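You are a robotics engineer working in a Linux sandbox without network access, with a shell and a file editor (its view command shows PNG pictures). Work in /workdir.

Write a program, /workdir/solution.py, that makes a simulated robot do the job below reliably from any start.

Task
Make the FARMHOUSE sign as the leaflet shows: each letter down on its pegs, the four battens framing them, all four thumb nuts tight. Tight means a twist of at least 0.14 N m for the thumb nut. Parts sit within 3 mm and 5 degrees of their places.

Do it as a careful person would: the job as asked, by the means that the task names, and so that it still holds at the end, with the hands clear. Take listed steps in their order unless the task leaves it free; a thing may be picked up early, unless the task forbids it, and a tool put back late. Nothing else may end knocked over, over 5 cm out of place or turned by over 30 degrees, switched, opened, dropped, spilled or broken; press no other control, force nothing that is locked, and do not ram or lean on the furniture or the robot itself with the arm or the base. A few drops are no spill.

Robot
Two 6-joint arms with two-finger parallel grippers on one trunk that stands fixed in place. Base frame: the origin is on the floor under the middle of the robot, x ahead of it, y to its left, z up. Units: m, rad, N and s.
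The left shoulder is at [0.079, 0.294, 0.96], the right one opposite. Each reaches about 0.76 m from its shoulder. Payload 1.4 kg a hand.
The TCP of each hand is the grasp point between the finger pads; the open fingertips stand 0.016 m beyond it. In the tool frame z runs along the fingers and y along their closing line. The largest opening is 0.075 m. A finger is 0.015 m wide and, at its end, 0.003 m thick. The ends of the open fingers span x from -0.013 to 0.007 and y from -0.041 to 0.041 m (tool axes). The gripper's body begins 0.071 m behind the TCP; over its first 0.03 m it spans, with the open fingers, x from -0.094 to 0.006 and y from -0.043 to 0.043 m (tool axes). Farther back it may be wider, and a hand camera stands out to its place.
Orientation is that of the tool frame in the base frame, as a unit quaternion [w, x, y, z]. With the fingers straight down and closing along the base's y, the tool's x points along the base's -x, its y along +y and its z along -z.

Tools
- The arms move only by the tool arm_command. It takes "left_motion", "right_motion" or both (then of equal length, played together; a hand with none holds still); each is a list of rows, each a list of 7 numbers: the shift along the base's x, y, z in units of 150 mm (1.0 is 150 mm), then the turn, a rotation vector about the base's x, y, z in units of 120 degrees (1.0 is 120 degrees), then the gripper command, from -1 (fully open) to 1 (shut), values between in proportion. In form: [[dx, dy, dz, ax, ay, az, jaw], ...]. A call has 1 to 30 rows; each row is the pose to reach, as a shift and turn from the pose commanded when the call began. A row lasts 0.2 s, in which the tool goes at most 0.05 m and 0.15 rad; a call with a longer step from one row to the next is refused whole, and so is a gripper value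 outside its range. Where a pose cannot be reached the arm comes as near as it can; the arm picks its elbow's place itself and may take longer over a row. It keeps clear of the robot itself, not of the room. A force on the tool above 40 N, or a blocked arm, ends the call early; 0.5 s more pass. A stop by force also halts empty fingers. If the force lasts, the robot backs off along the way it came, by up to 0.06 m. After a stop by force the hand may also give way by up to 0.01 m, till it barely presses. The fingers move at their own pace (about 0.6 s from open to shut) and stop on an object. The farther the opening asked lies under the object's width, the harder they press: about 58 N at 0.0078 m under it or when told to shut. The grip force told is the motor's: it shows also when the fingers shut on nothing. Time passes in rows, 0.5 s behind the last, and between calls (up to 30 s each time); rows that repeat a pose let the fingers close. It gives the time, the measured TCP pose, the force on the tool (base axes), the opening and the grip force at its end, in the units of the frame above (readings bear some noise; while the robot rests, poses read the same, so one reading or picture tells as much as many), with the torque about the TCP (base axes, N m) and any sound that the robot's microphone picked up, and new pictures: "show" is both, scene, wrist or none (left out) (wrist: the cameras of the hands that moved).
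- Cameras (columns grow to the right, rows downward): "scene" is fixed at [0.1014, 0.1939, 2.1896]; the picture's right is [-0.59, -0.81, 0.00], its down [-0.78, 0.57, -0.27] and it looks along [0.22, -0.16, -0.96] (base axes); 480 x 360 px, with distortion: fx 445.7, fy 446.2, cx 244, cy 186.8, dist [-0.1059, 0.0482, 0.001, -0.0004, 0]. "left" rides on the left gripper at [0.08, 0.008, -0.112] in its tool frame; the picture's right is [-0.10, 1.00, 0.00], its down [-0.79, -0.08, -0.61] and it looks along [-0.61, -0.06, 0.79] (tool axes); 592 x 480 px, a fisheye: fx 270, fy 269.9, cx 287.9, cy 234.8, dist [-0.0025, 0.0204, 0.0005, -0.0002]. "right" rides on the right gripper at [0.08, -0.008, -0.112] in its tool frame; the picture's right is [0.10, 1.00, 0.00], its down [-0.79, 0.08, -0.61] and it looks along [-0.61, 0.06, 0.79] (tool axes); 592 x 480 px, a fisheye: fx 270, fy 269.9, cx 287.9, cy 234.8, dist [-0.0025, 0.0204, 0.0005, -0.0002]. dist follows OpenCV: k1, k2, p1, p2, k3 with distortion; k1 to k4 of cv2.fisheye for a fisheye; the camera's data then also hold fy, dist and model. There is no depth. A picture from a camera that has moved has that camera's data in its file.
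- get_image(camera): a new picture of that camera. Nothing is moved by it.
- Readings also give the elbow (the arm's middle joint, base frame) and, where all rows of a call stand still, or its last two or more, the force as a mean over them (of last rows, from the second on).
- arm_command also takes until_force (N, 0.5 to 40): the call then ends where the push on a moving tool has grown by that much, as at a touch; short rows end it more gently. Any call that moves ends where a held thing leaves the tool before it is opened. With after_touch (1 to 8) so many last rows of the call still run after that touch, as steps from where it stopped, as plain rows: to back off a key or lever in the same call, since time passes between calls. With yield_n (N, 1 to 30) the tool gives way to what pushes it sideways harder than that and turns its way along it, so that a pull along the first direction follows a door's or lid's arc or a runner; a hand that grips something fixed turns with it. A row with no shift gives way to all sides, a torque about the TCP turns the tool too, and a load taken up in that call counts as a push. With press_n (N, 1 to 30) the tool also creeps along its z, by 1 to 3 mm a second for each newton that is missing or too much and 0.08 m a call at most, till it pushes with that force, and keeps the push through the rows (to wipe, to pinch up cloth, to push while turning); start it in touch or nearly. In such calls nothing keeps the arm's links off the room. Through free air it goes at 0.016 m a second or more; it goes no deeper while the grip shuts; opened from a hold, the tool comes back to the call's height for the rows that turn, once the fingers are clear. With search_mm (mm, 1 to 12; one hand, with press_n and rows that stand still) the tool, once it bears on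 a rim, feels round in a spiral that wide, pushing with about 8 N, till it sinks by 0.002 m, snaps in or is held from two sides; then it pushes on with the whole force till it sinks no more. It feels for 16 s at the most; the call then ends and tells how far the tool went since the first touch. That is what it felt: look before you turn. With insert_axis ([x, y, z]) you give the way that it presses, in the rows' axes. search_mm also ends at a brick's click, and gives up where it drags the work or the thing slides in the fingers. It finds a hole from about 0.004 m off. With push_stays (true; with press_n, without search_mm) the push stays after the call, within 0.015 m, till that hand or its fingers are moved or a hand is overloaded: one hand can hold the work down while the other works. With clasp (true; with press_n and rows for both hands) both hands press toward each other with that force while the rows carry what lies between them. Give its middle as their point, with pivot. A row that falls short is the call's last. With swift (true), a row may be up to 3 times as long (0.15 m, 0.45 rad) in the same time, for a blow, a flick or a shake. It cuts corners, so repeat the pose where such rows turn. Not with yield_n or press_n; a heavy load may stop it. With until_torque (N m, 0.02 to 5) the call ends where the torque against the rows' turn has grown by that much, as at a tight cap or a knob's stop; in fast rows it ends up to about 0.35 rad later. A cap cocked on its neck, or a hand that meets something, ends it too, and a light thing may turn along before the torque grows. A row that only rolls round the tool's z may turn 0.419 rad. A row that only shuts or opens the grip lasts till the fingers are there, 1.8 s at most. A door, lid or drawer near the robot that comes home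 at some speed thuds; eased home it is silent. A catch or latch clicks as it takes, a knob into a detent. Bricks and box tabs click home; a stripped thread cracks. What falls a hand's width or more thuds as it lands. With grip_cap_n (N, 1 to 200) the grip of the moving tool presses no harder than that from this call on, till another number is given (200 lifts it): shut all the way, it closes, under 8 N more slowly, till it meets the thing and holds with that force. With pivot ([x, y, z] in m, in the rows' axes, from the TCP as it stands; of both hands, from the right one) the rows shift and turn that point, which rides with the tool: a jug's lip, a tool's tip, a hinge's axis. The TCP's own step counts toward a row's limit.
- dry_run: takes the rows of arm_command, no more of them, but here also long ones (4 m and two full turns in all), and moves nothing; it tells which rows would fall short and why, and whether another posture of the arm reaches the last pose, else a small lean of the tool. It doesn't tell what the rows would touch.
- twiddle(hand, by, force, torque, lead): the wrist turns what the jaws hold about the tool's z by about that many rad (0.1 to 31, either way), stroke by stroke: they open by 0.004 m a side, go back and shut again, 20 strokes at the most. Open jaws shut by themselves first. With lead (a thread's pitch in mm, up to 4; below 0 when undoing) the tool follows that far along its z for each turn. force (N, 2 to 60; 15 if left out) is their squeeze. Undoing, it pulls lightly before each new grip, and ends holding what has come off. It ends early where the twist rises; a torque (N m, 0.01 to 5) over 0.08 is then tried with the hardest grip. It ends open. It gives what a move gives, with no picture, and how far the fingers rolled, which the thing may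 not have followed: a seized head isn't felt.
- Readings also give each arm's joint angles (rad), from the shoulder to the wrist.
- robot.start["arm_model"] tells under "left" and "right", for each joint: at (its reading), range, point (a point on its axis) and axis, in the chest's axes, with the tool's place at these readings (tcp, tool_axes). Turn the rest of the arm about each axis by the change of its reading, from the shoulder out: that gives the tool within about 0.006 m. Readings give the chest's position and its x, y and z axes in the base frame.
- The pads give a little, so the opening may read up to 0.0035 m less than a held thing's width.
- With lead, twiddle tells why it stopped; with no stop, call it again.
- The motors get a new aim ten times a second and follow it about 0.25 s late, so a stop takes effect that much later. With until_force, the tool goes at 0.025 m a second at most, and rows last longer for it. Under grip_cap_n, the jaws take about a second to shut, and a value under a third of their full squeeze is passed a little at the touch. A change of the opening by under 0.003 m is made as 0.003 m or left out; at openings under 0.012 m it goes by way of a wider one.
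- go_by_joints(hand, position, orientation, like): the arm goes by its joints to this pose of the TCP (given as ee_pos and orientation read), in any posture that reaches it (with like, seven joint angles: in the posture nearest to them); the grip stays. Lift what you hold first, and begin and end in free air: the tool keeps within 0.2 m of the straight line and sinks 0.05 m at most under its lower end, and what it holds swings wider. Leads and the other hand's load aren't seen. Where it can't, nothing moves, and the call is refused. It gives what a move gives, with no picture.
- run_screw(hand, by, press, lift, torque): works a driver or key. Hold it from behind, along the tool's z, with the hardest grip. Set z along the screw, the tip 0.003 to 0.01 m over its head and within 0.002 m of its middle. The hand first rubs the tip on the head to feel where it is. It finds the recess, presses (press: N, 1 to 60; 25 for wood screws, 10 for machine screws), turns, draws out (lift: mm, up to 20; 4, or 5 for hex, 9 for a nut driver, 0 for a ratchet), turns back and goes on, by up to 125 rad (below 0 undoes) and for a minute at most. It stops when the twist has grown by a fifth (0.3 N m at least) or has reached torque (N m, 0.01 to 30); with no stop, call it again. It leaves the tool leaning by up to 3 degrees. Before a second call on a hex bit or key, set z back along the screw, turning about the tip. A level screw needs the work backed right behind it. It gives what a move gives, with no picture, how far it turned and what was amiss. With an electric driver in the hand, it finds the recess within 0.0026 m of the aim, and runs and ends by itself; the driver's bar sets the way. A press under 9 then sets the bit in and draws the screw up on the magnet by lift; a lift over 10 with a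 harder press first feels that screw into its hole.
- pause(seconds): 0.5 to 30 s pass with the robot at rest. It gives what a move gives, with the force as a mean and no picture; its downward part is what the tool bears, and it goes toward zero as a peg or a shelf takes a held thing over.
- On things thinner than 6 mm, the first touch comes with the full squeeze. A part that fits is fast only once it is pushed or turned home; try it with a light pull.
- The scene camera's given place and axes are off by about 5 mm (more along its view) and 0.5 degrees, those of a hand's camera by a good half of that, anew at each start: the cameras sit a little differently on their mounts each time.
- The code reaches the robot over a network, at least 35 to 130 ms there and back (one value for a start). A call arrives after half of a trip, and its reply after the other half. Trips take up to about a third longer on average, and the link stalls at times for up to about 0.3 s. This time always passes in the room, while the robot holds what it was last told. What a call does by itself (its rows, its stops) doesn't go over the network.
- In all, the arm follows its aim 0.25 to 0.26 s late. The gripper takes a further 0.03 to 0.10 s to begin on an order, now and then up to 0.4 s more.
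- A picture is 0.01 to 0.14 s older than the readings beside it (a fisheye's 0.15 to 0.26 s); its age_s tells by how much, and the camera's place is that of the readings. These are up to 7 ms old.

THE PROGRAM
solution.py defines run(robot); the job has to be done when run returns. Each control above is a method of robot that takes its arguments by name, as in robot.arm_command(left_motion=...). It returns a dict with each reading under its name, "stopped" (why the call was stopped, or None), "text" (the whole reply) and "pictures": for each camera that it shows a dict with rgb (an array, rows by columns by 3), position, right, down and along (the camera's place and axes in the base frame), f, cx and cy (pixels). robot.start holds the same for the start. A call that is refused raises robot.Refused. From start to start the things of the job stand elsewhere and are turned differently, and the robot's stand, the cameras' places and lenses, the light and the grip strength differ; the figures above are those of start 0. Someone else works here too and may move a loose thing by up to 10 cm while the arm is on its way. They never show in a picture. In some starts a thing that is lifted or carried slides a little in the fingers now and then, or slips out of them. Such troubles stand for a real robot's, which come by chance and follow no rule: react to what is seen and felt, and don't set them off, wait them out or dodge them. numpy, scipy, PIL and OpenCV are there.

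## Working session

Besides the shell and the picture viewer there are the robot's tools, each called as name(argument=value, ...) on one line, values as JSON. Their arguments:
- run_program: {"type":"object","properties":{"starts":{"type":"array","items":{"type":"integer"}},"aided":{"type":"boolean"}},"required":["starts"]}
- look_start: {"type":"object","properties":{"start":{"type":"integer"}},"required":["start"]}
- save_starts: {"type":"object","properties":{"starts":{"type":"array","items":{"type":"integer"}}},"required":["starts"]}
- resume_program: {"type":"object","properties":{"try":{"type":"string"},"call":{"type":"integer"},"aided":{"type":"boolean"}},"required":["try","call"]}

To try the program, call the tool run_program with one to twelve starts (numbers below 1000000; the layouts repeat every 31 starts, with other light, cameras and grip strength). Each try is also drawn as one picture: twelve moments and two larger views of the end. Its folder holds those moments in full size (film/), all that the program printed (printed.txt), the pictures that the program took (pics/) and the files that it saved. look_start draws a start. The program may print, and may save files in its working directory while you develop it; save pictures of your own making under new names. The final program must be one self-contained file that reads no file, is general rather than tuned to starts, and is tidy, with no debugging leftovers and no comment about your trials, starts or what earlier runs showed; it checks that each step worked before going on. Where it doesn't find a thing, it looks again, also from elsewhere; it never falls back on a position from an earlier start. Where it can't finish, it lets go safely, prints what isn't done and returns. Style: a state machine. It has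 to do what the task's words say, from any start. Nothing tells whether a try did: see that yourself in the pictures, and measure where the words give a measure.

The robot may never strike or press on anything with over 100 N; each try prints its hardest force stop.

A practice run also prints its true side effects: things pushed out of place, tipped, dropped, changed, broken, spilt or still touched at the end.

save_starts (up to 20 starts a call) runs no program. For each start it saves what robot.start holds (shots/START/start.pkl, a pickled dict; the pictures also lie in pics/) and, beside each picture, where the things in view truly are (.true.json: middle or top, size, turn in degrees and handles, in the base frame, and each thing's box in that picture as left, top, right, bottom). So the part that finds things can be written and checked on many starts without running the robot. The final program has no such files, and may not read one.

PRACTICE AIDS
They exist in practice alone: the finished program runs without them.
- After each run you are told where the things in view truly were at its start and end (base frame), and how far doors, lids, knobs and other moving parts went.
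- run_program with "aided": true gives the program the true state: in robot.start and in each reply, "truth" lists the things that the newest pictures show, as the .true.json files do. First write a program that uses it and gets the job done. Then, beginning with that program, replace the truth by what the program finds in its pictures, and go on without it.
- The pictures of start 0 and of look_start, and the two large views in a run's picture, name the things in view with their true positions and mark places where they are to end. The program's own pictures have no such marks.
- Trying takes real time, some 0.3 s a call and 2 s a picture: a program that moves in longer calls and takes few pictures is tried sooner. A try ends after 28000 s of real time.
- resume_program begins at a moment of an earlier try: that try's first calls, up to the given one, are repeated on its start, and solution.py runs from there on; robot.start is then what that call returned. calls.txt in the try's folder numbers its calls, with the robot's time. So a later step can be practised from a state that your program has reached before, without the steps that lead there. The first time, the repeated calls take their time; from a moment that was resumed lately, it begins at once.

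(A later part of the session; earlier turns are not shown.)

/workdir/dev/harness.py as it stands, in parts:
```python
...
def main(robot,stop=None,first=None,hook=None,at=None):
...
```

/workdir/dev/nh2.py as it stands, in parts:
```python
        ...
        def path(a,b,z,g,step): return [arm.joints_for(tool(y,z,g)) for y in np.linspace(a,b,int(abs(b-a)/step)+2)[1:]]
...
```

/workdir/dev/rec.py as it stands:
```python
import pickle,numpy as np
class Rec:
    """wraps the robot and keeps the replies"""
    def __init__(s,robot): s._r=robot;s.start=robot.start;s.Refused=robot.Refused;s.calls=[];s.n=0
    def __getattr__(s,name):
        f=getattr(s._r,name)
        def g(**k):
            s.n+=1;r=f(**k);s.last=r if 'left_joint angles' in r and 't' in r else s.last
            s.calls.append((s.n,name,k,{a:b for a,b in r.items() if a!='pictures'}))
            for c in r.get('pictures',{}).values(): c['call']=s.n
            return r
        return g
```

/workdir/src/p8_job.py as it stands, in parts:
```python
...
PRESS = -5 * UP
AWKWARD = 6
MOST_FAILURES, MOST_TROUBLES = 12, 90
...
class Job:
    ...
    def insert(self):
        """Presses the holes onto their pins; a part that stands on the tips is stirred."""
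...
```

```bash
cd /workdir; sed -i 's/^AWKWARD = 6/AWKWARD = 5/' src/p8_job.py; python3 dev/lint.py | tail; cat dev/sm.py | head -30; python3 dev/sm.py 030 | cut -c1-260; ls runs | sed 's/_start/ /' | awk '{a[$1]=a[$1]" "$2"("$2%31")"} END{for(k in a) print k a[k]}' | sort | tail -12
```

```text
unused []
unknown attrs set()
long []
import sys,glob,re
for f in sorted(glob.glob('/workdir/runs/'+sys.argv[1]+'*/trace.txt')):
    print('==',f.split('/')[3]);line='';st=''
    for l in open(f):
        w=l.split()
        if l.startswith('approach'):
            if line: print(line)
            line=' '.join(w[1:2]+w[4:])+' |' if '-v' in sys.argv else w[1]+' '+l[l.index(w[3])+len(w[3]):l.index('cost')].strip()+' |';st=''
        elif l.startswith('!!'): line+=' ['+' '.join(w[1:])+']'
        elif l.startswith('PRINT'): 
            if ':' not in w[1]: line+=' <'+' '.join(w[1:])[:80]+'>'
        elif not l.startswith(' '):
            st=w[0]
            if st not in('grip','carry','release','check','choose','insert','seat'): line+=' '+{'align':'a','retry':'R'}.get(st,st)+(w[1] if st in('seek','survey','end') else '')
            if st=='finish': line+=' '+w[2]+' '+w[3]
        elif w[0]=='see' and st in('align',): line+='.'
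    print(line)
== 030_start64
 wake calibrate survey26 vet
53 H | a... vet
80 M | a... vet
105 O | a... vet
130 R | a..... R a.... vet
171 U | a.... R a.. vet
206 A | a... vet
233 S | a.. vet
258 F | a.. vet
282 E | a... vet
309 short batten | a... vet
335 short batten | a.. vet
363 long batten | a.... R a...... vet
410 long batten | a.... R a........ choose_nut inspect choose_nut vet choose_nut vet choose_nut vet choose_nut vet choose_nut vet choose_nut vet choose_nut vet choose_nut vet choose_nut vet choose_nut vet choose_nut vet choose_nut vet
480 thumb nut | a.. engage start_thread run_down choose_nut inspect choose_nut vet
519 thumb nut stop | lay_down choose_nut inspect choose_nut vet
550 thumb nut stop | lay_down choose_nut inspect choose_nut vet
576 thumb nut | a... engage start_thread run_down choose_nut inspect choose_nut vet
617 thumb nut stop | lay_down choose_nut inspect choose_nut vet
647 thumb nut | a...... engage start_thread run_down choose_nut drag [Trouble the thumb nut lies otherwise than planned 689] recover let_go choose_nut drag seek699 choose_nut inspect choose_nut vet
708 thumb nut stop | lay_down choose_nut inspect choose_nut vet
734 thumb nut | a... engage start_thread run_down tighten tighten tighten tighten [Trouble the move ended early: out of reach 830] recover let_go tighten tighten tighten tighten tighten tighten finish t1455 rt3561 <The sign is finished.> end897
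== 030_start65
 wake calibrate survey26 vet
55 H | a... vet vet vet vet vet
86 M | a... vet
111 O | a... vet
136 R | a.... R a.. vet
171 A | a... vet
197 S | a... vet
223 F | a.. vet
247 E | a... vet
274 U stop | lay_down vet vet vet vet
300 U | a... seek324 survey324 seek371 survey371 vet
398 short batten | a.. R a... vet
432 short batten | a...... vet
468 long batten | [Trouble the fingers missed the long batten 480] recover let_go vet
494 long batten | [Trouble the move ended early: stopped in row 1 (left hand): the force on the tool passed its limit at 40 N (the readings are from after the stop); the commanded pose is now the measured one 506] recover let_go vet
524 long batten | [Trouble the long batten lies otherwise than planned 531] recover let_go vet
541 long batten | a........ R a........ doubt seek590 vet
601 long batten | [Trouble the long batten lies otherwise than planned 606] recover let_go vet
616 long batten | a.............. R a............ choose_nut inspect choose_nut vet
689 thumb nut | a.. engage start_thread run_down [Trouble the move ended early: out of reach 711] recover let_go choose_nut inspect choose_nut vet
729 thumb nut | a.... engage start_thread run_down choose_nut inspect choose_nut vet
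769 thumb nut | a.... engage start_thread run_down choose_nut inspect choose_nut vet
810 thumb nut stop | lay_down choose_nut inspect choose_nut vet
835 thumb nut | a.. engage start_thread run_down tighten [Trouble the move ended early: out of reach 912] recover let_go tighten tighten tighten tighten tighten tighten tighten tighten tighten finish t1768 rt4528 <The sign is finished.> end1037
== 030_start67
 wake calibrate survey26 vet
51 H | a.... vet
78 M | a.... vet vet
109 O | a...... vet
141 R | a...... vet
173 A | a. [Lost the A does not show where it should be 184] recover put_back let_go seek190 vet
196 A | a... vet
222 S | a.. vet
249 F | a.. vet
275 E | a.. vet
299 U stop | lay_down vet
321 U | a... vet
348 short batten | a... vet
373 short batten | a.. vet
402 long batten | a........ R a...... R a.... R a.... vet
479 long batten | a.............. R a.............. R a.............. R a.............. R a.............. R a.............. R a.......... R a...... R [Trouble the long batten does not go onto its pins 674] recover put_back let_go seek683 survey691 vet
710 long batten | [Trouble the long batten sits otherwise in the fingers than planned 725] recover put_back let_go seek734 doubt seek738 doubt seek740 doubt seek742 doubt finish t951 rt2620 <Not done: long batten, thumb nut, thumb nut, thumb nut, thumb nut> en
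== 030_start71
 wake calibrate survey27 vet
56 H | a.. vet
82 O | a.. vet
105 R | a... vet
131 U | a.. R a... R a.. vet
171 A | a.... vet
201 S | a... vet
227 F | a... R a... vet
262 E | a... vet
289 M stop | lay_down vet
313 M | a..... R a... vet
353 short batten | a..... R a... R a..... vet
406 short batten | a..... seek434 survey434 vet
452 long batten | [Trouble the move ended early: stopped in row 1 (left hand): the force on the tool passed its limit at 40 N (the readings are from after the stop); the commanded pose is now the measured one 465] recover let_go vet
483 long batten | a........ doubt seek518 doubt seek521 doubt seek523 doubt seek525 doubt finish t734 rt1665 <Not done: long batten, thumb nut, thumb nut, thumb nut, thumb nut> end528
== 030_start74
 wake calibrate survey26 vet
51 H | a...... vet
83 M | a..... vet
112 O | a.... vet
139 R | a... vet vet vet vet
175 S | a.. vet
199 F | a.... vet
227 E | a.... vet vet
257 A | [Trouble the move ended early: out of reach 258] recover let_go vet
262 A | a... vet vet
290 U stop | lay_down vet vet vet
316 U | a..... vet
346 short batten | a.. R a.. vet
377 short batten | a... vet
408 long batten | a.... R a........ vet
463 long batten | a.... R a........ R a.... R a........ R a........ R a............ R a.... R a...... R [Trouble the long batten does not go onto its pins 598] recover put_back let_go seek607 vet
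620 long batten | [Trouble the fingers missed the long batten 632] recover let_go vet
646 long batten | [Lost the long batten does not show where it should be 649] recover let_go seek651 vet
664 long batten | a.......... R a...... R a.... R a............ R a............ R a........ R a.............. R a........ R [Trouble the long batten does not go onto its pins 832] recover put_back let_go seek841 doubt seek845 doubt seek847 doubt finish t1055 r
== 030_start75
 wake calibrate survey25 vet
55 H | a..... vet
85 M | a.... vet
112 O | [Lost the O does not show where it should be 115] recover let_go seek116 vet
122 O | a... R a.. R a.... vet
165 R | a..... vet
196 U | a.... vet vet
225 S | a.... vet
252 F | a.... R a... R a...... R a.... R a.. vet
322 E | a... vet
349 A | a... vet
376 short batten | a.. vet
400 short batten | a.. vet
428 long batten | [Lost the long batten does not show where it should be 437] recover let_go seek439 vet
451 long batten | a...... vet
492 long batten | a...... choose_nut inspect choose_nut vet
534 thumb nut | a.. engage start_thread run_down choose_nut inspect choose_nut vet
569 thumb nut | a... engage start_thread run_down choose_nut inspect choose_nut vet
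614 thumb nut stop | lay_down choose_nut inspect choose_nut vet
643 thumb nut | a..... engage start_thread run_down choose_nut drag seek687 choose_nut inspect choose_nut vet
700 thumb nut stop | lay_down choose_nut inspect choose_nut vet
726 thumb nut | a... engage start_thread run_down tighten tighten [Trouble the move ended early: stopped in row 21 (left hand): the held thing left the tool; the commanded pose is now the measured one 799] recover let_go tighten [Trouble the move ended early: 
== 030_start76
 wake calibrate survey26 vet
54 H | a....... R a... R a..... vet vet vet vet
115 M | a... vet vet vet
146 R | a..... vet
176 U | a... vet
202 A | a..... vet
232 S | a.. vet vet vet
258 O | a.. vet
281 F | a.... vet
310 E | a... vet
336 short batten | a... R a.. vet
368 short batten | a... vet
398 long batten | a...... vet
435 long batten | a........ R a.............. R a.. R a........ choose_nut inspect choose_nut vet
524 thumb nut | a... engage start_thread run_down choose_nut inspect choose_nut vet
562 thumb nut | a... engage start_thread run_down choose_nut inspect choose_nut vet
602 thumb nut stop | lay_down choose_nut inspect choose_nut vet
628 thumb nut | a.. engage start_thread run_down choose_nut inspect choose_nut vet
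667 thumb nut stop | lay_down choose_nut inspect choose_nut vet
701 thumb nut stop | lay_down choose_nut inspect choose_nut vet
728 thumb nut | a.. engage start_thread run_down tighten tighten tighten tighten tighten tighten tighten tighten tighten finish t1383 rt3704 <The sign is finished.> end871
== 030_start79
 wake calibrate survey26 vet
55 H | a.... R a.... vet
95 M | a.... vet
122 O | a... vet
147 R | a... vet
175 U | a.... vet
203 A | a.. vet
228 S | a... vet
255 F | a... vet
281 E | a... R a.. seek310 survey310 seek358 survey358 vet
385 short batten | a... R a.... R a...... R a...... R a.. R a.... R a... R a... R [Trouble the short batten does not go onto its pins 483] recover put_back let_go seek489 vet
495 short batten | a..... R a... vet
534 short batten | a.. vet
562 long batten | a...... R a.... R a........ R a.... vet
643 long batten | a.... choose_nut inspect choose_nut vet
686 thumb nut stop | lay_down choose_nut inspect choose_nut vet
718 thumb nut | a.. engage start_thread run_down choose_nut inspect choose_nut vet
757 thumb nut | a... engage start_thread run_down choose_nut inspect choose_nut vet
798 thumb nut stop | lay_down choose_nut inspect choose_nut vet choose_nut vet
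840 thumb nut stop | lay_down choose_nut inspect choose_nut vet
868 thumb nut stop | lay_down choose_nut inspect choose_nut vet
894 thumb nut | a.. engage start_thread run_down choose_nut inspect choose_nut vet
931 thumb nut | a..... engage start_thread run_down tighten tighten tighten tighten tighten tighten tighten tighten tighten finish t1798 rt4753 <The sign is finished.> end1086
== 030_start82
 wake calibrate survey26 vet
53 H | a.. vet
77 M | a....... vet
111 O | a..... vet
140 R | a... vet
167 A | [Trouble the move ended early: stopped in row 19 (left hand): the held thing left the tool; the commanded pose is now the measured one 178] recover let_go seek180 vet
188 A | a... vet
215 S | a..... vet
247 F | a..... vet
277 E | a....... R a....... [Trouble the E is not down on its place 327] recover let_go vet
332 E | a...... R a... vet vet
377 U stop | lay_down vet
402 U | a....... vet
439 short batten | [Trouble the fingers missed the short batten 449] recover let_go vet
456 short batten | a....... vet
493 short batten | a... vet
523 long batten | a.......... vet
566 long batten | [Trouble the fingers missed the long batten 578] recover let_go vet
592 long batten | [Lost the long batten does not show where it should be 596] recover let_go seek598 vet
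609 long batten | [Trouble the long batten lies otherwise than planned 616] recover let_go vet
626 long batten | a........ R a...... choose_nut inspect choose_nut vet
695 thumb nut | a..... engage start_thread run_down choose_nut inspect choose_nut vet
748 thumb nut | a... engage start_thread run_down choose_nut inspect choose_nut vet
790 thumb nut stop | lay_down choose_nut inspect choose_nut vet
816 thumb nut | a...... engage start_thread run_down choose_nut inspect choose_nut seek857 choose_nut inspect choose_nut vet
866 thumb nut stop | lay_down choose_nut inspect choose_nut vet
894 thumb nut | a...... engage start_thread run_down tighten tighten tighten [Trouble the move ended early: stopped in row 1 (right hand): the held thing left the tool; the commanded pose is now the measured one 987] recover let_go tighten [Trouble the move en
1211 thumb nut stop | [Lost the thumb nut does not show where it should be 1214] recover let_go seek1215 survey1221 choose_nut inspect [Lost the thumb nut does not show where it should be 1265] recover let_go seek1266 survey1273 choose_nut inspect choose_nut v
1307 thumb nut stop | [Lost the thumb nut does not show where it should be 1310] recover let_go finish t2168 rt5163 <Not done: thumb nut> end1312
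== 030_start85
 wake calibrate survey26 vet
55 H | a.... vet
82 M | a... vet vet vet
115 O | a... [Lost the O does not show where it should be 131] recover put_back let_go seek137 vet
143 O | a.... vet
171 R | a... vet
198 U | a.. vet
224 A | a.... vet
253 S | a... vet
280 F | a.. vet
304 E | a.. seek324 survey324 vet
354 short batten | a....... vet
387 short batten | a... seek410 survey410 vet
430 long batten | [Trouble the fingers missed the long batten 442] recover let_go vet
456 long batten | a........ R a........ R a........ R a............ vet
551 long batten | [Lost the long batten does not show where it should be 554] recover let_go seek556 vet
571 long batten | a.............. R a.............. R a.............. R a.......... [Lost the long batten does not show where it should be 673] recover put_back let_go seek682 vet
698 long batten | a.............. choose_nut inspect choose_nut vet
750 thumb nut | a.. engage R a... engage R a.. engage R a... engage R a... engage R a.... engage R a.. engage R a.. engage R [Trouble the thumb nut does not go onto its pins 835] recover put_back let_go seek841 choose_nut inspect choose_nut vet
851 thumb nut | a.. engage start_thread run_down choose_nut inspect choose_nut seek888 choose_nut inspect choose_nut vet
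900 thumb nut | a.... engage start_thread run_down choose_nut drag seek941 choose_nut drag seek950 choose_nut inspect choose_nut vet
962 thumb nut stop | lay_down choose_nut inspect choose_nut vet
989 thumb nut stop | lay_down choose_nut inspect choose_nut vet
1016 thumb nut | a.. engage start_thread run_down choose_nut inspect choose_nut vet
1053 thumb nut | a... engage start_thread run_down tighten tighten tighten tighten [Lost the thumb nut does not show where it should be 1175] recover let_go seek1178 survey1185 choose_nut inspect choose_nut seek1207 choose_nut inspect choose_nut seek1222 surve
1316 thumb nut stop | [Trouble the fingers missed the thumb nut 1324] recover let_go finish t2232 rt5849 <Not done: thumb nut> end1328
== 030_start88
 wake calibrate survey26 vet
54 H | a... vet
82 M | a... vet
108 O | a.. vet
131 R | a... R a....... vet
176 U | a.. vet
200 A | [Trouble the move ended early: stopped in row 11 (left hand): the held thing left the tool; the commanded pose is now the measured one 211] recover let_go seek213 vet
224 A | a...... vet
257 S | a... vet
287 F | a... vet
313 E | a....... R a..... vet
364 short batten | a.. vet
391 short batten | a.... vet
423 long batten | a.............. R a.............. R a.............. R a.............. R a.............. R a.............. R a.............. R a.............. R [Trouble the long batten does not go onto its pins 632] recover put_back let_go seek641 survey648 
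683 long batten | [Lost the long batten does not show where it should be 698] recover put_back let_go seek707 vet
718 long batten | [Lost the long batten does not show where it should be 722] recover let_go seek724 survey733 seek781 survey781 seek831 survey831 vet
852 long batten | a.............. R a.............. R a.............. R a.............. R a.............. R a.............. R a.............. R a.............. R [Trouble the long batten does not go onto its pins 1061] recover put_back let_go seek1070 vet
1082 long batten | [Lost the long batten does not show where it should be 1087] recover let_go seek1089 vet
1100 long batten | a.............. R a.............. R a.............. R a.............. R a.......... doubt seek1234 survey1243 finish t1700 rt4714 <Not done: long batten, thumb nut, thumb nut, thumb nut, thumb nut> end1291
== 030_start89
 wake calibrate survey26 vet
55 H | a.... vet
83 M | a..... vet
112 O | a.. vet
135 R | a... vet
161 U | a... vet
187 A | a... vet
213 S | a... vet
239 F | a.. vet
263 E | a.. seek285 survey285 vet
295 short batten | a.... vet
324 short batten | a.. vet
353 long batten | a.......... vet
396 long batten | a.............. R a...... R a.......... R a.......... choose_nut inspect choose_nut vet
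501 thumb nut | a.... engage start_thread run_down choose_nut inspect choose_nut vet
542 thumb nut | a.. engage start_thread run_down choose_nut inspect choose_nut vet
579 thumb nut stop | lay_down choose_nut inspect choose_nut vet
613 thumb nut stop | lay_down choose_nut inspect choose_nut vet
639 thumb nut | a... engage start_thread run_down choose_nut inspect choose_nut vet
681 thumb nut stop | lay_down choose_nut inspect choose_nut vet choose_nut vet choose_nut vet choose_nut vet choose_nut vet choose_nut vet choose_nut vet choose_nut vet choose_nut vet choose_nut vet choose_nut vet choose_nut vet choose_nut vet choose_nut vet c
743 thumb nut stop | lay_down choose_nut inspect choose_nut vet
771 thumb nut | a... engage start_thread run_down tighten tighten tighten tighten tighten tighten tighten tighten tighten finish t1449 rt3592 <The sign is finished.> end916
021 0(0) 17(17) 3(3) 5(5)
022 0(0)
023 0(0)
024 0(0)
025 14(14) 17(17) 2(2) 25(25) 26(26) 9(9)
026 14(14) 17(17) 2(2) 25(25)
027 31(0) 32(1) 35(4) 38(7) 41(10) 46(15) 49(18) 55(24)
028 10(10) 13(13) 14(14) 16(16) 17(17) 2(2) 21(21) 23(23) 27(27) 5(5) 8(8) 9(9)
029 33(2) 36(5) 39(8) 40(9) 44(13) 45(14) 47(16) 48(17) 52(21) 54(23) 57(26) 58(27)
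030 64(2) 65(3) 67(5) 71(9) 74(12) 75(13) 76(14) 79(17) 82(20) 85(23) 88(26) 89(27)
031 16(16) 32(1) 39(8) 65(3) 67(5) 71(9) 74(12) 75(13) 79(17) 82(20) 85(23) 89(27)
032 32(1) 39(8) 40(9) 44(13) 65(3) 67(5) 71(9) 74(12) 75(13) 79(17) 82(20) 85(23)
```

```bash
cd /workdir; rm -rf old/src_033; cp -r src old/src_033; cat > solution.py <<'EOF'
import sys,time
sys.path.insert(0,'/workdir/dev')
import harness
T0=time.time()
def run(robot):
    harness.main(robot,stop=lambda j,n: n in('choose','tighten') and time.time()-T0>5500)
EOF
cat dev/dv.py | head -20
```

```text
import glob,pickle,json,sys,time
for _f in sorted(glob.glob('/workdir/src/p[0-9]*.py')): exec(compile(open(_f).read(),_f,'exec'))
from base import save,gam,loadpic,truth,campose
np.set_printoptions(precision=4,suppress=True,linewidth=170)
def draw(view,items,s=2,crop=None,g=0.7):
    im=cv2.resize(gam(np.asarray(view.lens['rgb']),g),None,fx=s,fy=s,interpolation=cv2.INTER_CUBIC)
    for pts,col in items:
        for u in view.pixels(pts):
            if abs(u).max()<2000: cv2.circle(im,tuple((((u+.5)*s-.5)*4).round().astype(int)),3,col,-1,cv2.LINE_AA,2)
    if crop is not None:
        u=view.pixels(np.asarray(crop[0],float));im=cv2.getRectSubPix(im,crop[1],(float(u[0]*s),float(u[1]*s)))
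    return im
def tile(ims,n):
    ims=list(ims)+[ims[0]*0]*(-len(ims)%n);return np.vstack([np.hstack(ims[i:i+n]) for i in range(0,len(ims),n)])
```

run_program(starts=[96,98,102,106,116,119,113,105,99,118,122,112])

```text
start 96: the program ran to its end; ended at 1442 s after 854 calls; force stops 0; side effects: none; picture: runs/033_start96/film.png
truly, at the start (base frame, m): short batten middle [0.5, 0.415, 0.744], turned 13.0 degrees; tin f letter middle [0.342, 0.133, 0.746], turned -88.0 degrees; tin a letter middle [0.341, 0.245, 0.746], turned -128.0 degrees; long batten middle [0.624, 0.043, 0.747], turned -90.0 degrees; tin r letter middle [0.375, 0.381, 0.746], turned -104.0 degrees; tin h letter middle [0.342, 0.05, 0.746], turned -85.0 degrees; short batten middle [0.474, -0.364, 0.747], turned -6.0 degrees; tin o letter middle [0.303, -0.237, 0.746], turned -139.0 degrees; tin u letter middle [0.317, -0.38, 0.746], turned 123.0 degrees; long batten middle [0.684, -0.115, 0.739], turned 89.0 degrees; tin s letter middle [0.342, -0.116, 0.746], turned -86.0 degrees; tin e letter middle [0.426, -0.444, 0.746], turned 79.0 degrees; tin m letter middle [0.349, -0.027, 0.746], turned -83.0 degrees; thumb nut middle [0.706, 0.317, 0.739], turned 134.0 degrees; thumb nut middle [0.589, -0.369, 0.747], turned -96.0 degrees; thumb nut middle [0.497, 0.321, 0.747], turned 52.0 degrees
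truly, at the end (base frame, m): short batten middle [0.465, 0.257, 0.757], turned 1.0 degrees; tin f letter middle [0.465, 0.207, 0.756], turned -90.0 degrees; tin a letter middle [0.465, 0.148, 0.756], turned -90.0 degrees; long batten middle [0.523, -0.032, 0.757], turned -90.0 degrees; tin r letter middle [0.465, 0.087, 0.756], turned -90.0 degrees; tin h letter middle [0.466, -0.033, 0.756], turned -89.0 degrees; short batten middle [0.466, -0.324, 0.757], turned 0.0 degrees; tin o letter middle [0.466, -0.093, 0.756], turned -90.0 degrees; tin u letter middle [0.466, -0.153, 0.756], turned -90.0 degrees; long batten middle [0.409, -0.033, 0.757], turned 90.0 degrees; tin s letter middle [0.466, -0.213, 0.756], turned -90.0 degrees; tin e letter middle [0.466, -0.273, 0.756], turned -89.0 degrees; tin m letter middle [0.466, 0.027, 0.756], turned -90.0 degrees; thumb nut middle [0.522, 0.257, 0.775], turned 161.0 degrees; thumb nut middle [0.409, -0.323, 0.775], turned -81.0 degrees; thumb nut middle [0.408, 0.257, 0.775], turned 31.0 degrees

start 98: the program ran to its end; ended at 439 s after 308 calls; force stops 0; side effects: none; picture: runs/033_start98/film.png
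truly, at the start (base frame, m): short batten middle [0.572, 0.448, 0.747], turned -89.0 degrees; tin f letter middle [0.352, 0.17, 0.747], turned 71.0 degrees; tin a letter middle [0.418, 0.437, 0.746], turned -55.0 degrees; long batten middle [0.674, 0.007, 0.747], turned -90.0 degrees; tin r letter middle [0.392, 0.349, 0.746], turned -87.0 degrees; tin h letter middle [0.392, 0.1, 0.746], turned -85.0 degrees; short batten middle [0.38, -0.399, 0.747], turned -154.0 degrees; tin o letter middle [0.387, -0.319, 0.746], turned -100.0 degrees; tin u letter middle [0.526, -0.421, 0.744], turned 108.0 degrees; long batten middle [0.624, 0.027, 0.747], turned -90.0 degrees; tin s letter middle [0.392, -0.066, 0.746], turned -86.0 degrees; tin e letter middle [0.392, -0.232, 0.746], turned -88.0 degrees; tin m letter middle [0.392, 0.017, 0.746], turned -92.0 degrees; thumb nut middle [0.744, 0.373, 0.739], turned -71.0 degrees; thumb nut middle [0.775, -0.31, 0.739], turned 63.0 degrees; thumb nut middle [0.51, 0.425, 0.747], turned -91.0 degrees
truly, at the end (base frame, m): short batten middle [0.572, 0.448, 0.747], turned -89.0 degrees; tin f letter middle [0.517, 0.257, 0.756], turned -90.0 degrees; tin a letter middle [0.516, 0.197, 0.756], turned -90.0 degrees; long batten middle [0.674, 0.007, 0.747], turned -90.0 degrees; tin r letter middle [0.517, 0.137, 0.756], turned -90.0 degrees; tin h letter middle [0.517, 0.017, 0.756], turned -90.0 degrees; short batten middle [0.38, -0.399, 0.747], turned -154.0 degrees; tin o letter middle [0.517, -0.043, 0.756], turned -90.0 degrees; tin u letter middle [0.547, -0.491, 0.738], turned -47.0 degrees; long batten middle [0.624, 0.027, 0.747], turned -90.0 degrees; tin s letter middle [0.516, -0.163, 0.756], turned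 90.0 degrees; tin e letter middle [0.517, -0.223, 0.756], turned -90.0 degrees; tin m letter middle [0.517, 0.077, 0.756], turned -90.0 degrees; thumb nut middle [0.744, 0.373, 0.739], turned -71.0 degrees; thumb nut middle [0.775, -0.31, 0.739], turned 63.0 degrees; thumb nut middle [0.51, 0.425, 0.747], turned -91.0 degrees

start 102: the program ran to its end; ended at 1558 s after 937 calls; force stops 0; side effects: none; picture: runs/033_start102/film.png
truly, at the start (base frame, m): short batten middle [0.374, 0.329, 0.747], turned 107.0 degrees; tin f letter middle [0.36, 0.138, 0.746], turned -51.0 degrees; tin a letter middle [0.392, 0.216, 0.746], turned -94.0 degrees; long batten middle [0.674, -0.043, 0.747], turned -90.0 degrees; tin r letter middle [0.522, 0.383, 0.746], turned -135.0 degrees; tin h letter middle [0.392, 0.05, 0.746], turned -85.0 degrees; short batten middle [0.621, -0.477, 0.746], turned 71.0 degrees; tin o letter middle [0.366, -0.197, 0.746], turned 129.0 degrees; tin u letter middle [0.38, -0.273, 0.746], turned -99.0 degrees; long batten middle [0.717, -0.126, 0.739], turned -91.0 degrees; tin s letter middle [0.392, -0.116, 0.746], turned -86.0 degrees; tin e letter middle [0.472, -0.46, 0.746], turned 138.0 degrees; tin m letter middle [0.373, -0.041, 0.746], turned 107.0 degrees; thumb nut middle [0.779, 0.274, 0.739], turned -52.0 degrees; thumb nut middle [0.614, -0.341, 0.747], turned 2.0 degrees; thumb nut middle [0.467, 0.319, 0.747], turned 166.0 degrees
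truly, at the end (base frame, m): short batten middle [0.512, 0.257, 0.757], turned 180.0 degrees; tin f letter middle [0.513, 0.207, 0.756], turned -91.0 degrees; tin a letter middle [0.513, 0.147, 0.756], turned -90.0 degrees; long batten middle [0.57, -0.033, 0.757], turned -90.0 degrees; tin r letter middle [0.513, 0.087, 0.756], turned -90.0 degrees; tin h letter middle [0.513, -0.033, 0.756], turned -90.0 degrees; short batten middle [0.512, -0.323, 0.757], turned 0.0 degrees; tin o letter middle [0.513, -0.093, 0.756], turned 90.0 degrees; tin u letter middle [0.513, -0.153, 0.756], turned -90.0 degrees; long batten middle [0.455, -0.033, 0.757], turned -90.0 degrees; tin s letter middle [0.513, -0.213, 0.756], turned 90.0 degrees; tin e letter middle [0.513, -0.273, 0.756], turned -90.0 degrees; tin m letter middle [0.513, 0.027, 0.756], turned -90.0 degrees; thumb nut middle [0.57, 0.257, 0.775], turned -18.0 degrees; thumb nut middle [0.455, -0.323, 0.775], turned 21.0 degrees; thumb nut middle [0.456, 0.257, 0.775], turned -132.0 degrees

start 106: the program ran to its end; ended at 1493 s after 868 calls; force stops 0; side effects: none; picture: runs/033_start106/film.png
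truly, at the start (base frame, m): short batten middle [0.472, 0.229, 0.747], turned 20.0 degrees; tin f letter middle [0.324, -0.018, 0.746], turned -73.0 degrees; tin a letter middle [0.296, 0.066, 0.745], turned 1.0 degrees; long batten middle [0.624, -0.193, 0.747], turned -90.0 degrees; tin r letter middle [0.346, 0.201, 0.746], turned 76.0 degrees; tin h letter middle [0.342, -0.1, 0.746], turned -85.0 degrees; short batten middle [0.509, -0.589, 0.747], turned 124.0 degrees; tin o letter middle [0.33, -0.357, 0.746], turned 77.0 degrees; tin u letter middle [0.393, -0.599, 0.746], turned -51.0 degrees; long batten middle [0.67, -0.149, 0.739], turned -91.0 degrees; tin s letter middle [0.31, -0.272, 0.746], turned -20.0 degrees; tin e letter middle [0.328, -0.43, 0.746], turned 94.0 degrees; tin m letter middle [0.342, -0.183, 0.746], turned -92.0 degrees; thumb nut middle [0.568, 0.169, 0.747], turned -90.0 degrees; thumb nut middle [0.748, -0.477, 0.739], turned -107.0 degrees; thumb nut middle [0.451, 0.16, 0.747], turned -116.0 degrees
truly, at the end (base frame, m): short batten middle [0.465, 0.108, 0.757], turned 0.0 degrees; tin f letter middle [0.465, 0.058, 0.756], turned -90.0 degrees; tin a letter middle [0.465, -0.002, 0.756], turned -90.0 degrees; long batten middle [0.522, -0.181, 0.757], turned -90.0 degrees; tin r letter middle [0.465, -0.062, 0.756], turned -89.0 degrees; tin h letter middle [0.465, -0.182, 0.756], turned -90.0 degrees; short batten middle [0.464, -0.472, 0.757], turned 180.0 degrees; tin o letter middle [0.465, -0.241, 0.756], turned 90.0 degrees; tin u letter middle [0.465, -0.302, 0.756], turned -90.0 degrees; long batten middle [0.408, -0.182, 0.757], turned -90.0 degrees; tin s letter middle [0.465, -0.362, 0.756], turned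 -90.0 degrees; tin e letter middle [0.465, -0.421, 0.756], turned -90.0 degrees; tin m letter middle [0.465, -0.122, 0.756], turned -90.0 degrees; thumb nut middle [0.523, 0.108, 0.775], turned -71.0 degrees; thumb nut middle [0.522, -0.472, 0.775], turned 134.0 degrees; thumb nut middle [0.409, 0.108, 0.775], turned 8.0 degrees

start 116: the program ran to its end; ended at 1561 s after 955 calls; force stops 0; side effects: none; picture: runs/033_start116/film.png
truly, at the start (base frame, m): short batten middle [0.517, 0.365, 0.747], turned 0.0 degrees; tin f letter middle [0.335, 0.19, 0.743], turned 179.0 degrees; tin a letter middle [0.409, 0.428, 0.746], turned -72.0 degrees; long batten middle [0.638, 0.086, 0.747], turned 91.0 degrees; tin r letter middle [0.63, 0.447, 0.746], turned -44.0 degrees; tin h letter middle [0.369, 0.276, 0.746], turned -58.0 degrees; short batten middle [0.62, -0.431, 0.745], turned -122.0 degrees; tin o letter middle [0.352, -0.374, 0.746], turned -167.0 degrees; tin u letter middle [0.372, -0.286, 0.746], turned 14.0 degrees; long batten middle [0.619, 0.027, 0.747], turned -89.0 degrees; tin s letter middle [0.36, -0.076, 0.746], turned 112.0 degrees; tin e letter middle [0.442, -0.388, 0.746], turned -78.0 degrees; tin m letter middle [0.392, 0.017, 0.746], turned -92.0 degrees; thumb nut middle [0.786, 0.239, 0.739], turned -52.0 degrees; thumb nut middle [0.732, -0.289, 0.739], turned 105.0 degrees; thumb nut middle [0.524, 0.436, 0.747], turned -166.0 degrees
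truly, at the end (base frame, m): short batten middle [0.508, 0.306, 0.757], turned -1.0 degrees; tin f letter middle [0.507, 0.256, 0.756], turned -91.0 degrees; tin a letter middle [0.506, 0.196, 0.756], turned -91.0 degrees; long batten middle [0.446, 0.018, 0.757], turned 89.0 degrees; tin r letter middle [0.506, 0.136, 0.756], turned -91.0 degrees; tin h letter middle [0.504, 0.016, 0.756], turned -91.0 degrees; short batten middle [0.498, -0.274, 0.757], turned 179.0 degrees; tin o letter middle [0.502, -0.044, 0.756], turned -91.0 degrees; tin u letter middle [0.501, -0.104, 0.756], turned -91.0 degrees; long batten middle [0.561, 0.016, 0.757], turned -91.0 degrees; tin s letter middle [0.5, -0.164, 0.756], turned 89.0 degrees; tin e letter middle [0.499, -0.224, 0.756], turned -91.0 degrees; tin m letter middle [0.505, 0.076, 0.756], turned -91.0 degrees; thumb nut middle [0.566, 0.305, 0.775], turned 10.0 degrees; thumb nut middle [0.556, -0.275, 0.775], turned 110.0 degrees; thumb nut middle [0.452, 0.307, 0.775], turned -171.0 degrees

start 119: the program ran to its end; ended at 1420 s after 880 calls; force stops 0; side effects: none; picture: runs/033_start119/film.png
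truly, at the start (base frame, m): short batten middle [0.417, 0.215, 0.747], turned 0.0 degrees; tin f letter middle [0.295, 0.015, 0.746], turned -84.0 degrees; tin a letter middle [0.435, 0.295, 0.746], turned 31.0 degrees; long batten middle [0.574, -0.143, 0.747], turned -90.0 degrees; tin r letter middle [0.277, 0.295, 0.746], turned 101.0 degrees; tin h letter middle [0.276, 0.18, 0.746], turned 106.0 degrees; short batten middle [0.509, -0.583, 0.745], turned -100.0 degrees; tin o letter middle [0.292, -0.394, 0.746], turned -138.0 degrees; tin u letter middle [0.442, -0.479, 0.746], turned -101.0 degrees; long batten middle [0.524, -0.123, 0.747], turned -90.0 degrees; tin s letter middle [0.286, -0.296, 0.746], turned -120.0 degrees; tin e letter middle [0.357, -0.565, 0.746], turned 25.0 degrees; tin m letter middle [0.292, -0.133, 0.746], turned -92.0 degrees; thumb nut middle [0.624, 0.067, 0.739], turned 161.0 degrees; thumb nut middle [0.701, -0.42, 0.739], turned -118.0 degrees; thumb nut middle [0.581, 0.338, 0.739], turned 22.0 degrees
truly, at the end (base frame, m): short batten middle [0.418, 0.157, 0.757], turned 0.0 degrees; tin f letter middle [0.418, 0.107, 0.756], turned -90.0 degrees; tin a letter middle [0.418, 0.047, 0.756], turned -91.0 degrees; long batten middle [0.36, -0.132, 0.757], turned -90.0 degrees; tin r letter middle [0.418, -0.013, 0.756], turned -90.0 degrees; tin h letter middle [0.418, -0.133, 0.756], turned 90.0 degrees; short batten middle [0.417, -0.423, 0.757], turned 0.0 degrees; tin o letter middle [0.418, -0.192, 0.756], turned -90.0 degrees; tin u letter middle [0.417, -0.253, 0.756], turned -90.0 degrees; long batten middle [0.475, -0.133, 0.757], turned -90.0 degrees; tin s letter middle [0.417, -0.313, 0.756], turned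 90.0 degrees; tin e letter middle [0.417, -0.373, 0.756], turned -90.0 degrees; tin m letter middle [0.418, -0.073, 0.756], turned -89.0 degrees; thumb nut middle [0.361, 0.157, 0.775], turned -174.0 degrees; thumb nut middle [0.474, -0.423, 0.775], turned -126.0 degrees; thumb nut middle [0.475, 0.157, 0.775], turned -45.0 degrees

start 113: the program ran to its end; ended at 1656 s after 1009 calls; force stops 0; side effects: none; picture: runs/033_start113/film.png
truly, at the start (base frame, m): short batten middle [0.647, 0.336, 0.746], turned 57.0 degrees; tin f letter middle [0.342, 0.083, 0.746], turned -88.0 degrees; tin a letter middle [0.324, 0.304, 0.746], turned 47.0 degrees; long batten middle [0.624, -0.093, 0.747], turned -90.0 degrees; tin r letter middle [0.411, 0.274, 0.746], turned 86.0 degrees; tin h letter middle [0.35, -0.011, 0.746], turned -171.0 degrees; short batten middle [0.562, -0.532, 0.745], turned -91.0 degrees; tin o letter middle [0.348, -0.262, 0.746], turned 161.0 degrees; tin u letter middle [0.358, -0.479, 0.746], turned 69.0 degrees; long batten middle [0.574, -0.073, 0.747], turned -90.0 degrees; tin s letter middle [0.342, -0.166, 0.746], turned -86.0 degrees; tin e letter middle [0.348, -0.368, 0.746], turned 28.0 degrees; tin m letter middle [0.342, -0.083, 0.746], turned -92.0 degrees; thumb nut middle [0.668, 0.156, 0.739], turned 61.0 degrees; thumb nut middle [0.672, -0.131, 0.739], turned 147.0 degrees; thumb nut middle [0.491, 0.328, 0.747], turned -131.0 degrees
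truly, at the end (base frame, m): short batten middle [0.464, 0.207, 0.757], turned 0.0 degrees; tin f letter middle [0.464, 0.157, 0.756], turned -90.0 degrees; tin a letter middle [0.464, 0.097, 0.756], turned -90.0 degrees; long batten middle [0.406, -0.082, 0.757], turned -90.0 degrees; tin r letter middle [0.464, 0.037, 0.756], turned -90.0 degrees; tin h letter middle [0.463, -0.083, 0.756], turned 90.0 degrees; short batten middle [0.461, -0.372, 0.757], turned 0.0 degrees; tin o letter middle [0.463, -0.143, 0.756], turned 90.0 degrees; tin u letter middle [0.463, -0.203, 0.756], turned -90.0 degrees; long batten middle [0.521, -0.083, 0.757], turned -90.0 degrees; tin s letter middle [0.463, -0.263, 0.756], turned -90.0 degrees; tin e letter middle [0.462, -0.323, 0.756], turned -90.0 degrees; tin m letter middle [0.464, -0.023, 0.756], turned -90.0 degrees; thumb nut middle [0.521, 0.207, 0.775], turned 149.0 degrees; thumb nut middle [0.519, -0.373, 0.775], turned 139.0 degrees; thumb nut middle [0.407, 0.207, 0.775], turned -133.0 degrees

start 105: the program ran to its end; ended at 2647 s after 1027 calls; force stops 0; side effects: none; picture: runs/033_start105/film.png
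truly, at the start (base frame, m): short batten middle [0.402, 0.364, 0.745], turned -102.0 degrees; tin f letter middle [0.35, 0.241, 0.746], turned -151.0 degrees; tin a letter middle [0.323, 0.115, 0.746], turned 179.0 degrees; long batten middle [0.624, -0.093, 0.747], turned -90.0 degrees; tin r letter middle [0.55, 0.33, 0.746], turned 53.0 degrees; tin h letter middle [0.313, -0.012, 0.746], turned 98.0 degrees; short batten middle [0.442, -0.518, 0.746], turned -98.0 degrees; tin o letter middle [0.342, -0.268, 0.746], turned -94.0 degrees; tin u letter middle [0.324, -0.481, 0.746], turned 106.0 degrees; long batten middle [0.574, -0.073, 0.747], turned -90.0 degrees; tin s letter middle [0.323, -0.192, 0.746], turned -175.0 degrees; tin e letter middle [0.304, -0.335, 0.746], turned -76.0 degrees; tin m letter middle [0.342, -0.083, 0.746], turned -92.0 degrees; thumb nut middle [0.724, 0.183, 0.739], turned -109.0 degrees; thumb nut middle [0.677, -0.448, 0.739], turned -168.0 degrees; thumb nut middle [0.441, 0.252, 0.747], turned 9.0 degrees
truly, at the end (base frame, m): short batten middle [0.475, 0.094, 0.757], turned -166.0 degrees; tin f letter middle [0.487, 0.045, 0.756], turned -76.0 degrees; tin a letter middle [0.501, -0.014, 0.756], turned -76.0 degrees; long batten middle [0.488, -0.201, 0.757], turned -76.0 degrees; tin r letter middle [0.515, -0.072, 0.756], turned -77.0 degrees; tin h letter middle [0.543, -0.189, 0.756], turned 104.0 degrees; short batten middle [0.612, -0.47, 0.757], turned 14.0 degrees; tin o letter middle [0.557, -0.247, 0.756], turned -76.0 degrees; tin u letter middle [0.572, -0.305, 0.756], turned -76.0 degrees; long batten middle [0.599, -0.174, 0.757], turned -76.0 degrees; tin s letter middle [0.586, -0.364, 0.756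], turned 104.0 degrees; tin e letter middle [0.6, -0.422, 0.756], turned -76.0 degrees; tin m letter middle [0.529, -0.13, 0.756], turned -76.0 degrees; thumb nut middle [0.418, 0.288, 0.747], turned -166.0 degrees; thumb nut middle [0.687, -0.45, 0.739], turned -142.0 degrees; thumb nut middle [0.42, 0.08, 0.776], turned -123.0 degrees

start 99: the program ran to its end; ended at 1448 s after 842 calls; force stops 0; side effects: none; picture: runs/033_start99/film.png
truly, at the start (base frame, m): short batten middle [0.581, 0.313, 0.747], turned -86.0 degrees; tin f letter middle [0.436, 0.365, 0.742], turned 134.0 degrees; tin a letter middle [0.309, 0.182, 0.746], turned 163.0 degrees; long batten middle [0.624, -0.093, 0.747], turned -90.0 degrees; tin r letter middle [0.318, 0.276, 0.746], turned -64.0 degrees; tin h letter middle [0.327, -0.039, 0.746], turned -63.0 degrees; short batten middle [0.55, -0.516, 0.747], turned -36.0 degrees; tin o letter middle [0.342, -0.249, 0.746], turned -95.0 degrees; tin u letter middle [0.414, -0.503, 0.746], turned 144.0 degrees; long batten middle [0.574, -0.073, 0.747], turned -90.0 degrees; tin s letter middle [0.307, -0.158, 0.746], turned 105.0 degrees; tin e letter middle [0.294, -0.326, 0.745], turned -21.0 degrees; tin m letter middle [0.311, 0.083, 0.746], turned 50.0 degrees; thumb nut middle [0.691, 0.279, 0.739], turned -32.0 degrees; thumb nut middle [0.706, -0.363, 0.739], turned 154.0 degrees; thumb nut middle [0.334, 0.342, 0.747], turned -21.0 degrees
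truly, at the end (base frame, m): short batten middle [0.463, 0.207, 0.757], turned -179.0 degrees; tin f letter middle [0.463, 0.156, 0.756], turned -89.0 degrees; tin a letter middle [0.464, 0.097, 0.756], turned -89.0 degrees; long batten middle [0.409, -0.085, 0.757], turned -90.0 degrees; tin r letter middle [0.464, 0.037, 0.756], turned -89.0 degrees; tin h letter middle [0.466, -0.083, 0.756], turned -89.0 degrees; short batten middle [0.468, -0.374, 0.757], turned 1.0 degrees; tin o letter middle [0.467, -0.143, 0.756], turned -90.0 degrees; tin u letter middle [0.467, -0.203, 0.756], turned -89.0 degrees; long batten middle [0.523, -0.083, 0.757], turned -90.0 degrees; tin s letter middle [0.467, -0.263, 0.756], turned 90.0 degrees; tin e letter middle [0.468, -0.324, 0.756], turned -89.0 degrees; tin m letter middle [0.465, -0.023, 0.756], turned -89.0 degrees; thumb nut middle [0.52, 0.207, 0.775], turned -25.0 degrees; thumb nut middle [0.525, -0.373, 0.775], turned 131.0 degrees; thumb nut middle [0.406, 0.206, 0.775], turned -17.0 degrees

start 118: the program ran to its end; ended at 1715 s after 1052 calls; force stops 0; side effects: none; picture: runs/033_start118/film.png
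truly, at the start (base frame, m): short batten middle [0.647, 0.406, 0.746], turned -116.0 degrees; tin f letter middle [0.312, 0.373, 0.746], turned 115.0 degrees; tin a letter middle [0.33, 0.245, 0.746], turned -176.0 degrees; long batten middle [0.637, -0.019, 0.747], turned -95.0 degrees; tin r letter middle [0.496, 0.418, 0.746], turned 85.0 degrees; tin h letter middle [0.342, 0.1, 0.746], turned -85.0 degrees; short batten middle [0.56, -0.371, 0.747], turned 82.0 degrees; tin o letter middle [0.303, -0.141, 0.746], turned -8.0 degrees; tin u letter middle [0.325, -0.39, 0.746], turned -23.0 degrees; long batten middle [0.574, 0.027, 0.747], turned -90.0 degrees; tin s letter middle [0.342, -0.066, 0.746], turned -86.0 degrees; tin e letter middle [0.342, -0.232, 0.746], turned -88.0 degrees; tin m letter middle [0.342, 0.017, 0.746], turned -92.0 degrees; thumb nut middle [0.674, 0.304, 0.739], turned -80.0 degrees; thumb nut middle [0.689, -0.347, 0.739], turned 86.0 degrees; thumb nut middle [0.302, 0.442, 0.747], turned 54.0 degrees
truly, at the end (base frame, m): short batten middle [0.468, 0.308, 0.757], turned 180.0 degrees; tin f letter middle [0.468, 0.258, 0.756], turned -91.0 degrees; tin a letter middle [0.468, 0.198, 0.756], turned -91.0 degrees; long batten middle [0.409, 0.019, 0.757], turned -90.0 degrees; tin r letter middle [0.467, 0.138, 0.756], turned -91.0 degrees; tin h letter middle [0.467, 0.018, 0.756], turned -90.0 degrees; short batten middle [0.464, -0.273, 0.757], turned 180.0 degrees; tin o letter middle [0.466, -0.042, 0.756], turned -91.0 degrees; tin u letter middle [0.466, -0.103, 0.756], turned -91.0 degrees; long batten middle [0.524, 0.017, 0.757], turned -91.0 degrees; tin s letter middle [0.465, -0.162, 0.756], turned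 -90.0 degrees; tin e letter middle [0.465, -0.222, 0.756], turned -90.0 degrees; tin m letter middle [0.467, 0.078, 0.756], turned -90.0 degrees; thumb nut middle [0.526, 0.307, 0.775], turned -22.0 degrees; thumb nut middle [0.407, -0.272, 0.775], turned 106.0 degrees; thumb nut middle [0.412, 0.308, 0.775], turned 42.0 degrees

start 122: the program ran to its end; ended at 1416 s after 856 calls; force stops 0; side effects: none; picture: runs/033_start122/film.png
truly, at the start (base frame, m): short batten middle [0.502, 0.39, 0.747], turned -117.0 degrees; tin f letter middle [0.394, 0.378, 0.746], turned 89.0 degrees; tin a letter middle [0.323, 0.297, 0.746], turned -109.0 degrees; long batten middle [0.624, -0.043, 0.747], turned -90.0 degrees; tin r letter middle [0.3, 0.38, 0.746], turned -96.0 degrees; tin h letter middle [0.324, 0.11, 0.746], turned -136.0 degrees; short batten middle [0.428, -0.442, 0.747], turned -102.0 degrees; tin o letter middle [0.302, -0.37, 0.746], turned 150.0 degrees; tin u letter middle [0.347, -0.468, 0.745], turned -51.0 degrees; long batten middle [0.574, -0.023, 0.747], turned -90.0 degrees; tin s letter middle [0.298, -0.207, 0.746], turned -121.0 degrees; tin e letter middle [0.308, -0.286, 0.746], turned 81.0 degrees; tin m letter middle [0.325, -0.121, 0.746], turned 78.0 degrees; thumb nut middle [0.687, 0.294, 0.739], turned 24.0 degrees; thumb nut middle [0.683, -0.187, 0.739], turned 100.0 degrees; thumb nut middle [0.635, 0.416, 0.739], turned 171.0 degrees
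truly, at the end (base frame, m): short batten middle [0.466, 0.257, 0.757], turned 180.0 degrees; tin f letter middle [0.466, 0.208, 0.756], turned -90.0 degrees; tin a letter middle [0.465, 0.148, 0.756], turned -91.0 degrees; long batten middle [0.408, -0.032, 0.757], turned -90.0 degrees; tin r letter middle [0.465, 0.088, 0.756], turned -90.0 degrees; tin h letter middle [0.464, -0.033, 0.756], turned -90.0 degrees; short batten middle [0.463, -0.323, 0.757], turned 180.0 degrees; tin o letter middle [0.464, -0.092, 0.756], turned -90.0 degrees; tin u letter middle [0.464, -0.153, 0.756], turned -90.0 degrees; long batten middle [0.522, -0.033, 0.757], turned -90.0 degrees; tin s letter middle [0.463, -0.213, 0.756], turned 90.0 degrees; tin e letter middle [0.463, -0.273, 0.756], turned -90.0 degrees; tin m letter middle [0.465, 0.028, 0.756], turned -90.0 degrees; thumb nut middle [0.409, 0.258, 0.775], turned -14.0 degrees; thumb nut middle [0.52, -0.323, 0.775], turned 13.0 degrees; thumb nut middle [0.523, 0.257, 0.775], turned 80.0 degrees

start 112: the program ran to its end; ended at 1350 s after 832 calls; force stops 0; side effects: none; picture: runs/033_start112/film.png
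truly, at the start (base frame, m): short batten middle [0.314, 0.343, 0.747], turned -14.0 degrees; tin f letter middle [0.277, 0.146, 0.746], turned -90.0 degrees; tin a letter middle [0.32, 0.259, 0.746], turned 86.0 degrees; long batten middle [0.574, -0.093, 0.747], turned -90.0 degrees; tin r letter middle [0.436, 0.317, 0.746], turned 78.0 degrees; tin h letter middle [0.301, 0.044, 0.746], turned -158.0 degrees; short batten middle [0.489, -0.484, 0.747], turned -37.0 degrees; tin o letter middle [0.24, -0.487, 0.744], turned 3.0 degrees; tin u letter middle [0.332, -0.492, 0.746], turned 67.0 degrees; long batten middle [0.524, -0.073, 0.747], turned -90.0 degrees; tin s letter middle [0.287, -0.212, 0.746], turned 0.0 degrees; tin e letter middle [0.278, -0.316, 0.746], turned -55.0 degrees; tin m letter middle [0.292, -0.083, 0.746], turned -92.0 degrees; thumb nut middle [0.658, 0.253, 0.739], turned 100.0 degrees; thumb nut middle [0.68, -0.399, 0.739], turned -87.0 degrees; thumb nut middle [0.545, 0.341, 0.747], turned 128.0 degrees
truly, at the end (base frame, m): short batten middle [0.412, 0.207, 0.757], turned 0.0 degrees; tin f letter middle [0.413, 0.157, 0.756], turned -89.0 degrees; tin a letter middle [0.413, 0.097, 0.756], turned -90.0 degrees; long batten middle [0.356, -0.083, 0.757], turned -90.0 degrees; tin r letter middle [0.414, 0.037, 0.756], turned -90.0 degrees; tin h letter middle [0.414, -0.083, 0.756], turned 91.0 degrees; short batten middle [0.415, -0.374, 0.757], turned 0.0 degrees; tin o letter middle [0.414, -0.143, 0.756], turned -90.0 degrees; tin u letter middle [0.415, -0.203, 0.756], turned -89.0 degrees; long batten middle [0.471, -0.083, 0.757], turned -90.0 degrees; tin s letter middle [0.415, -0.263, 0.756], turned -90.0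 degrees; tin e letter middle [0.415, -0.323, 0.756], turned -90.0 degrees; tin m letter middle [0.414, -0.023, 0.756], turned -90.0 degrees; thumb nut middle [0.469, 0.207, 0.775], turned -22.0 degrees; thumb nut middle [0.473, -0.373, 0.775], turned -31.0 degrees; thumb nut middle [0.355, 0.207, 0.775], turned 14.0 degrees
```

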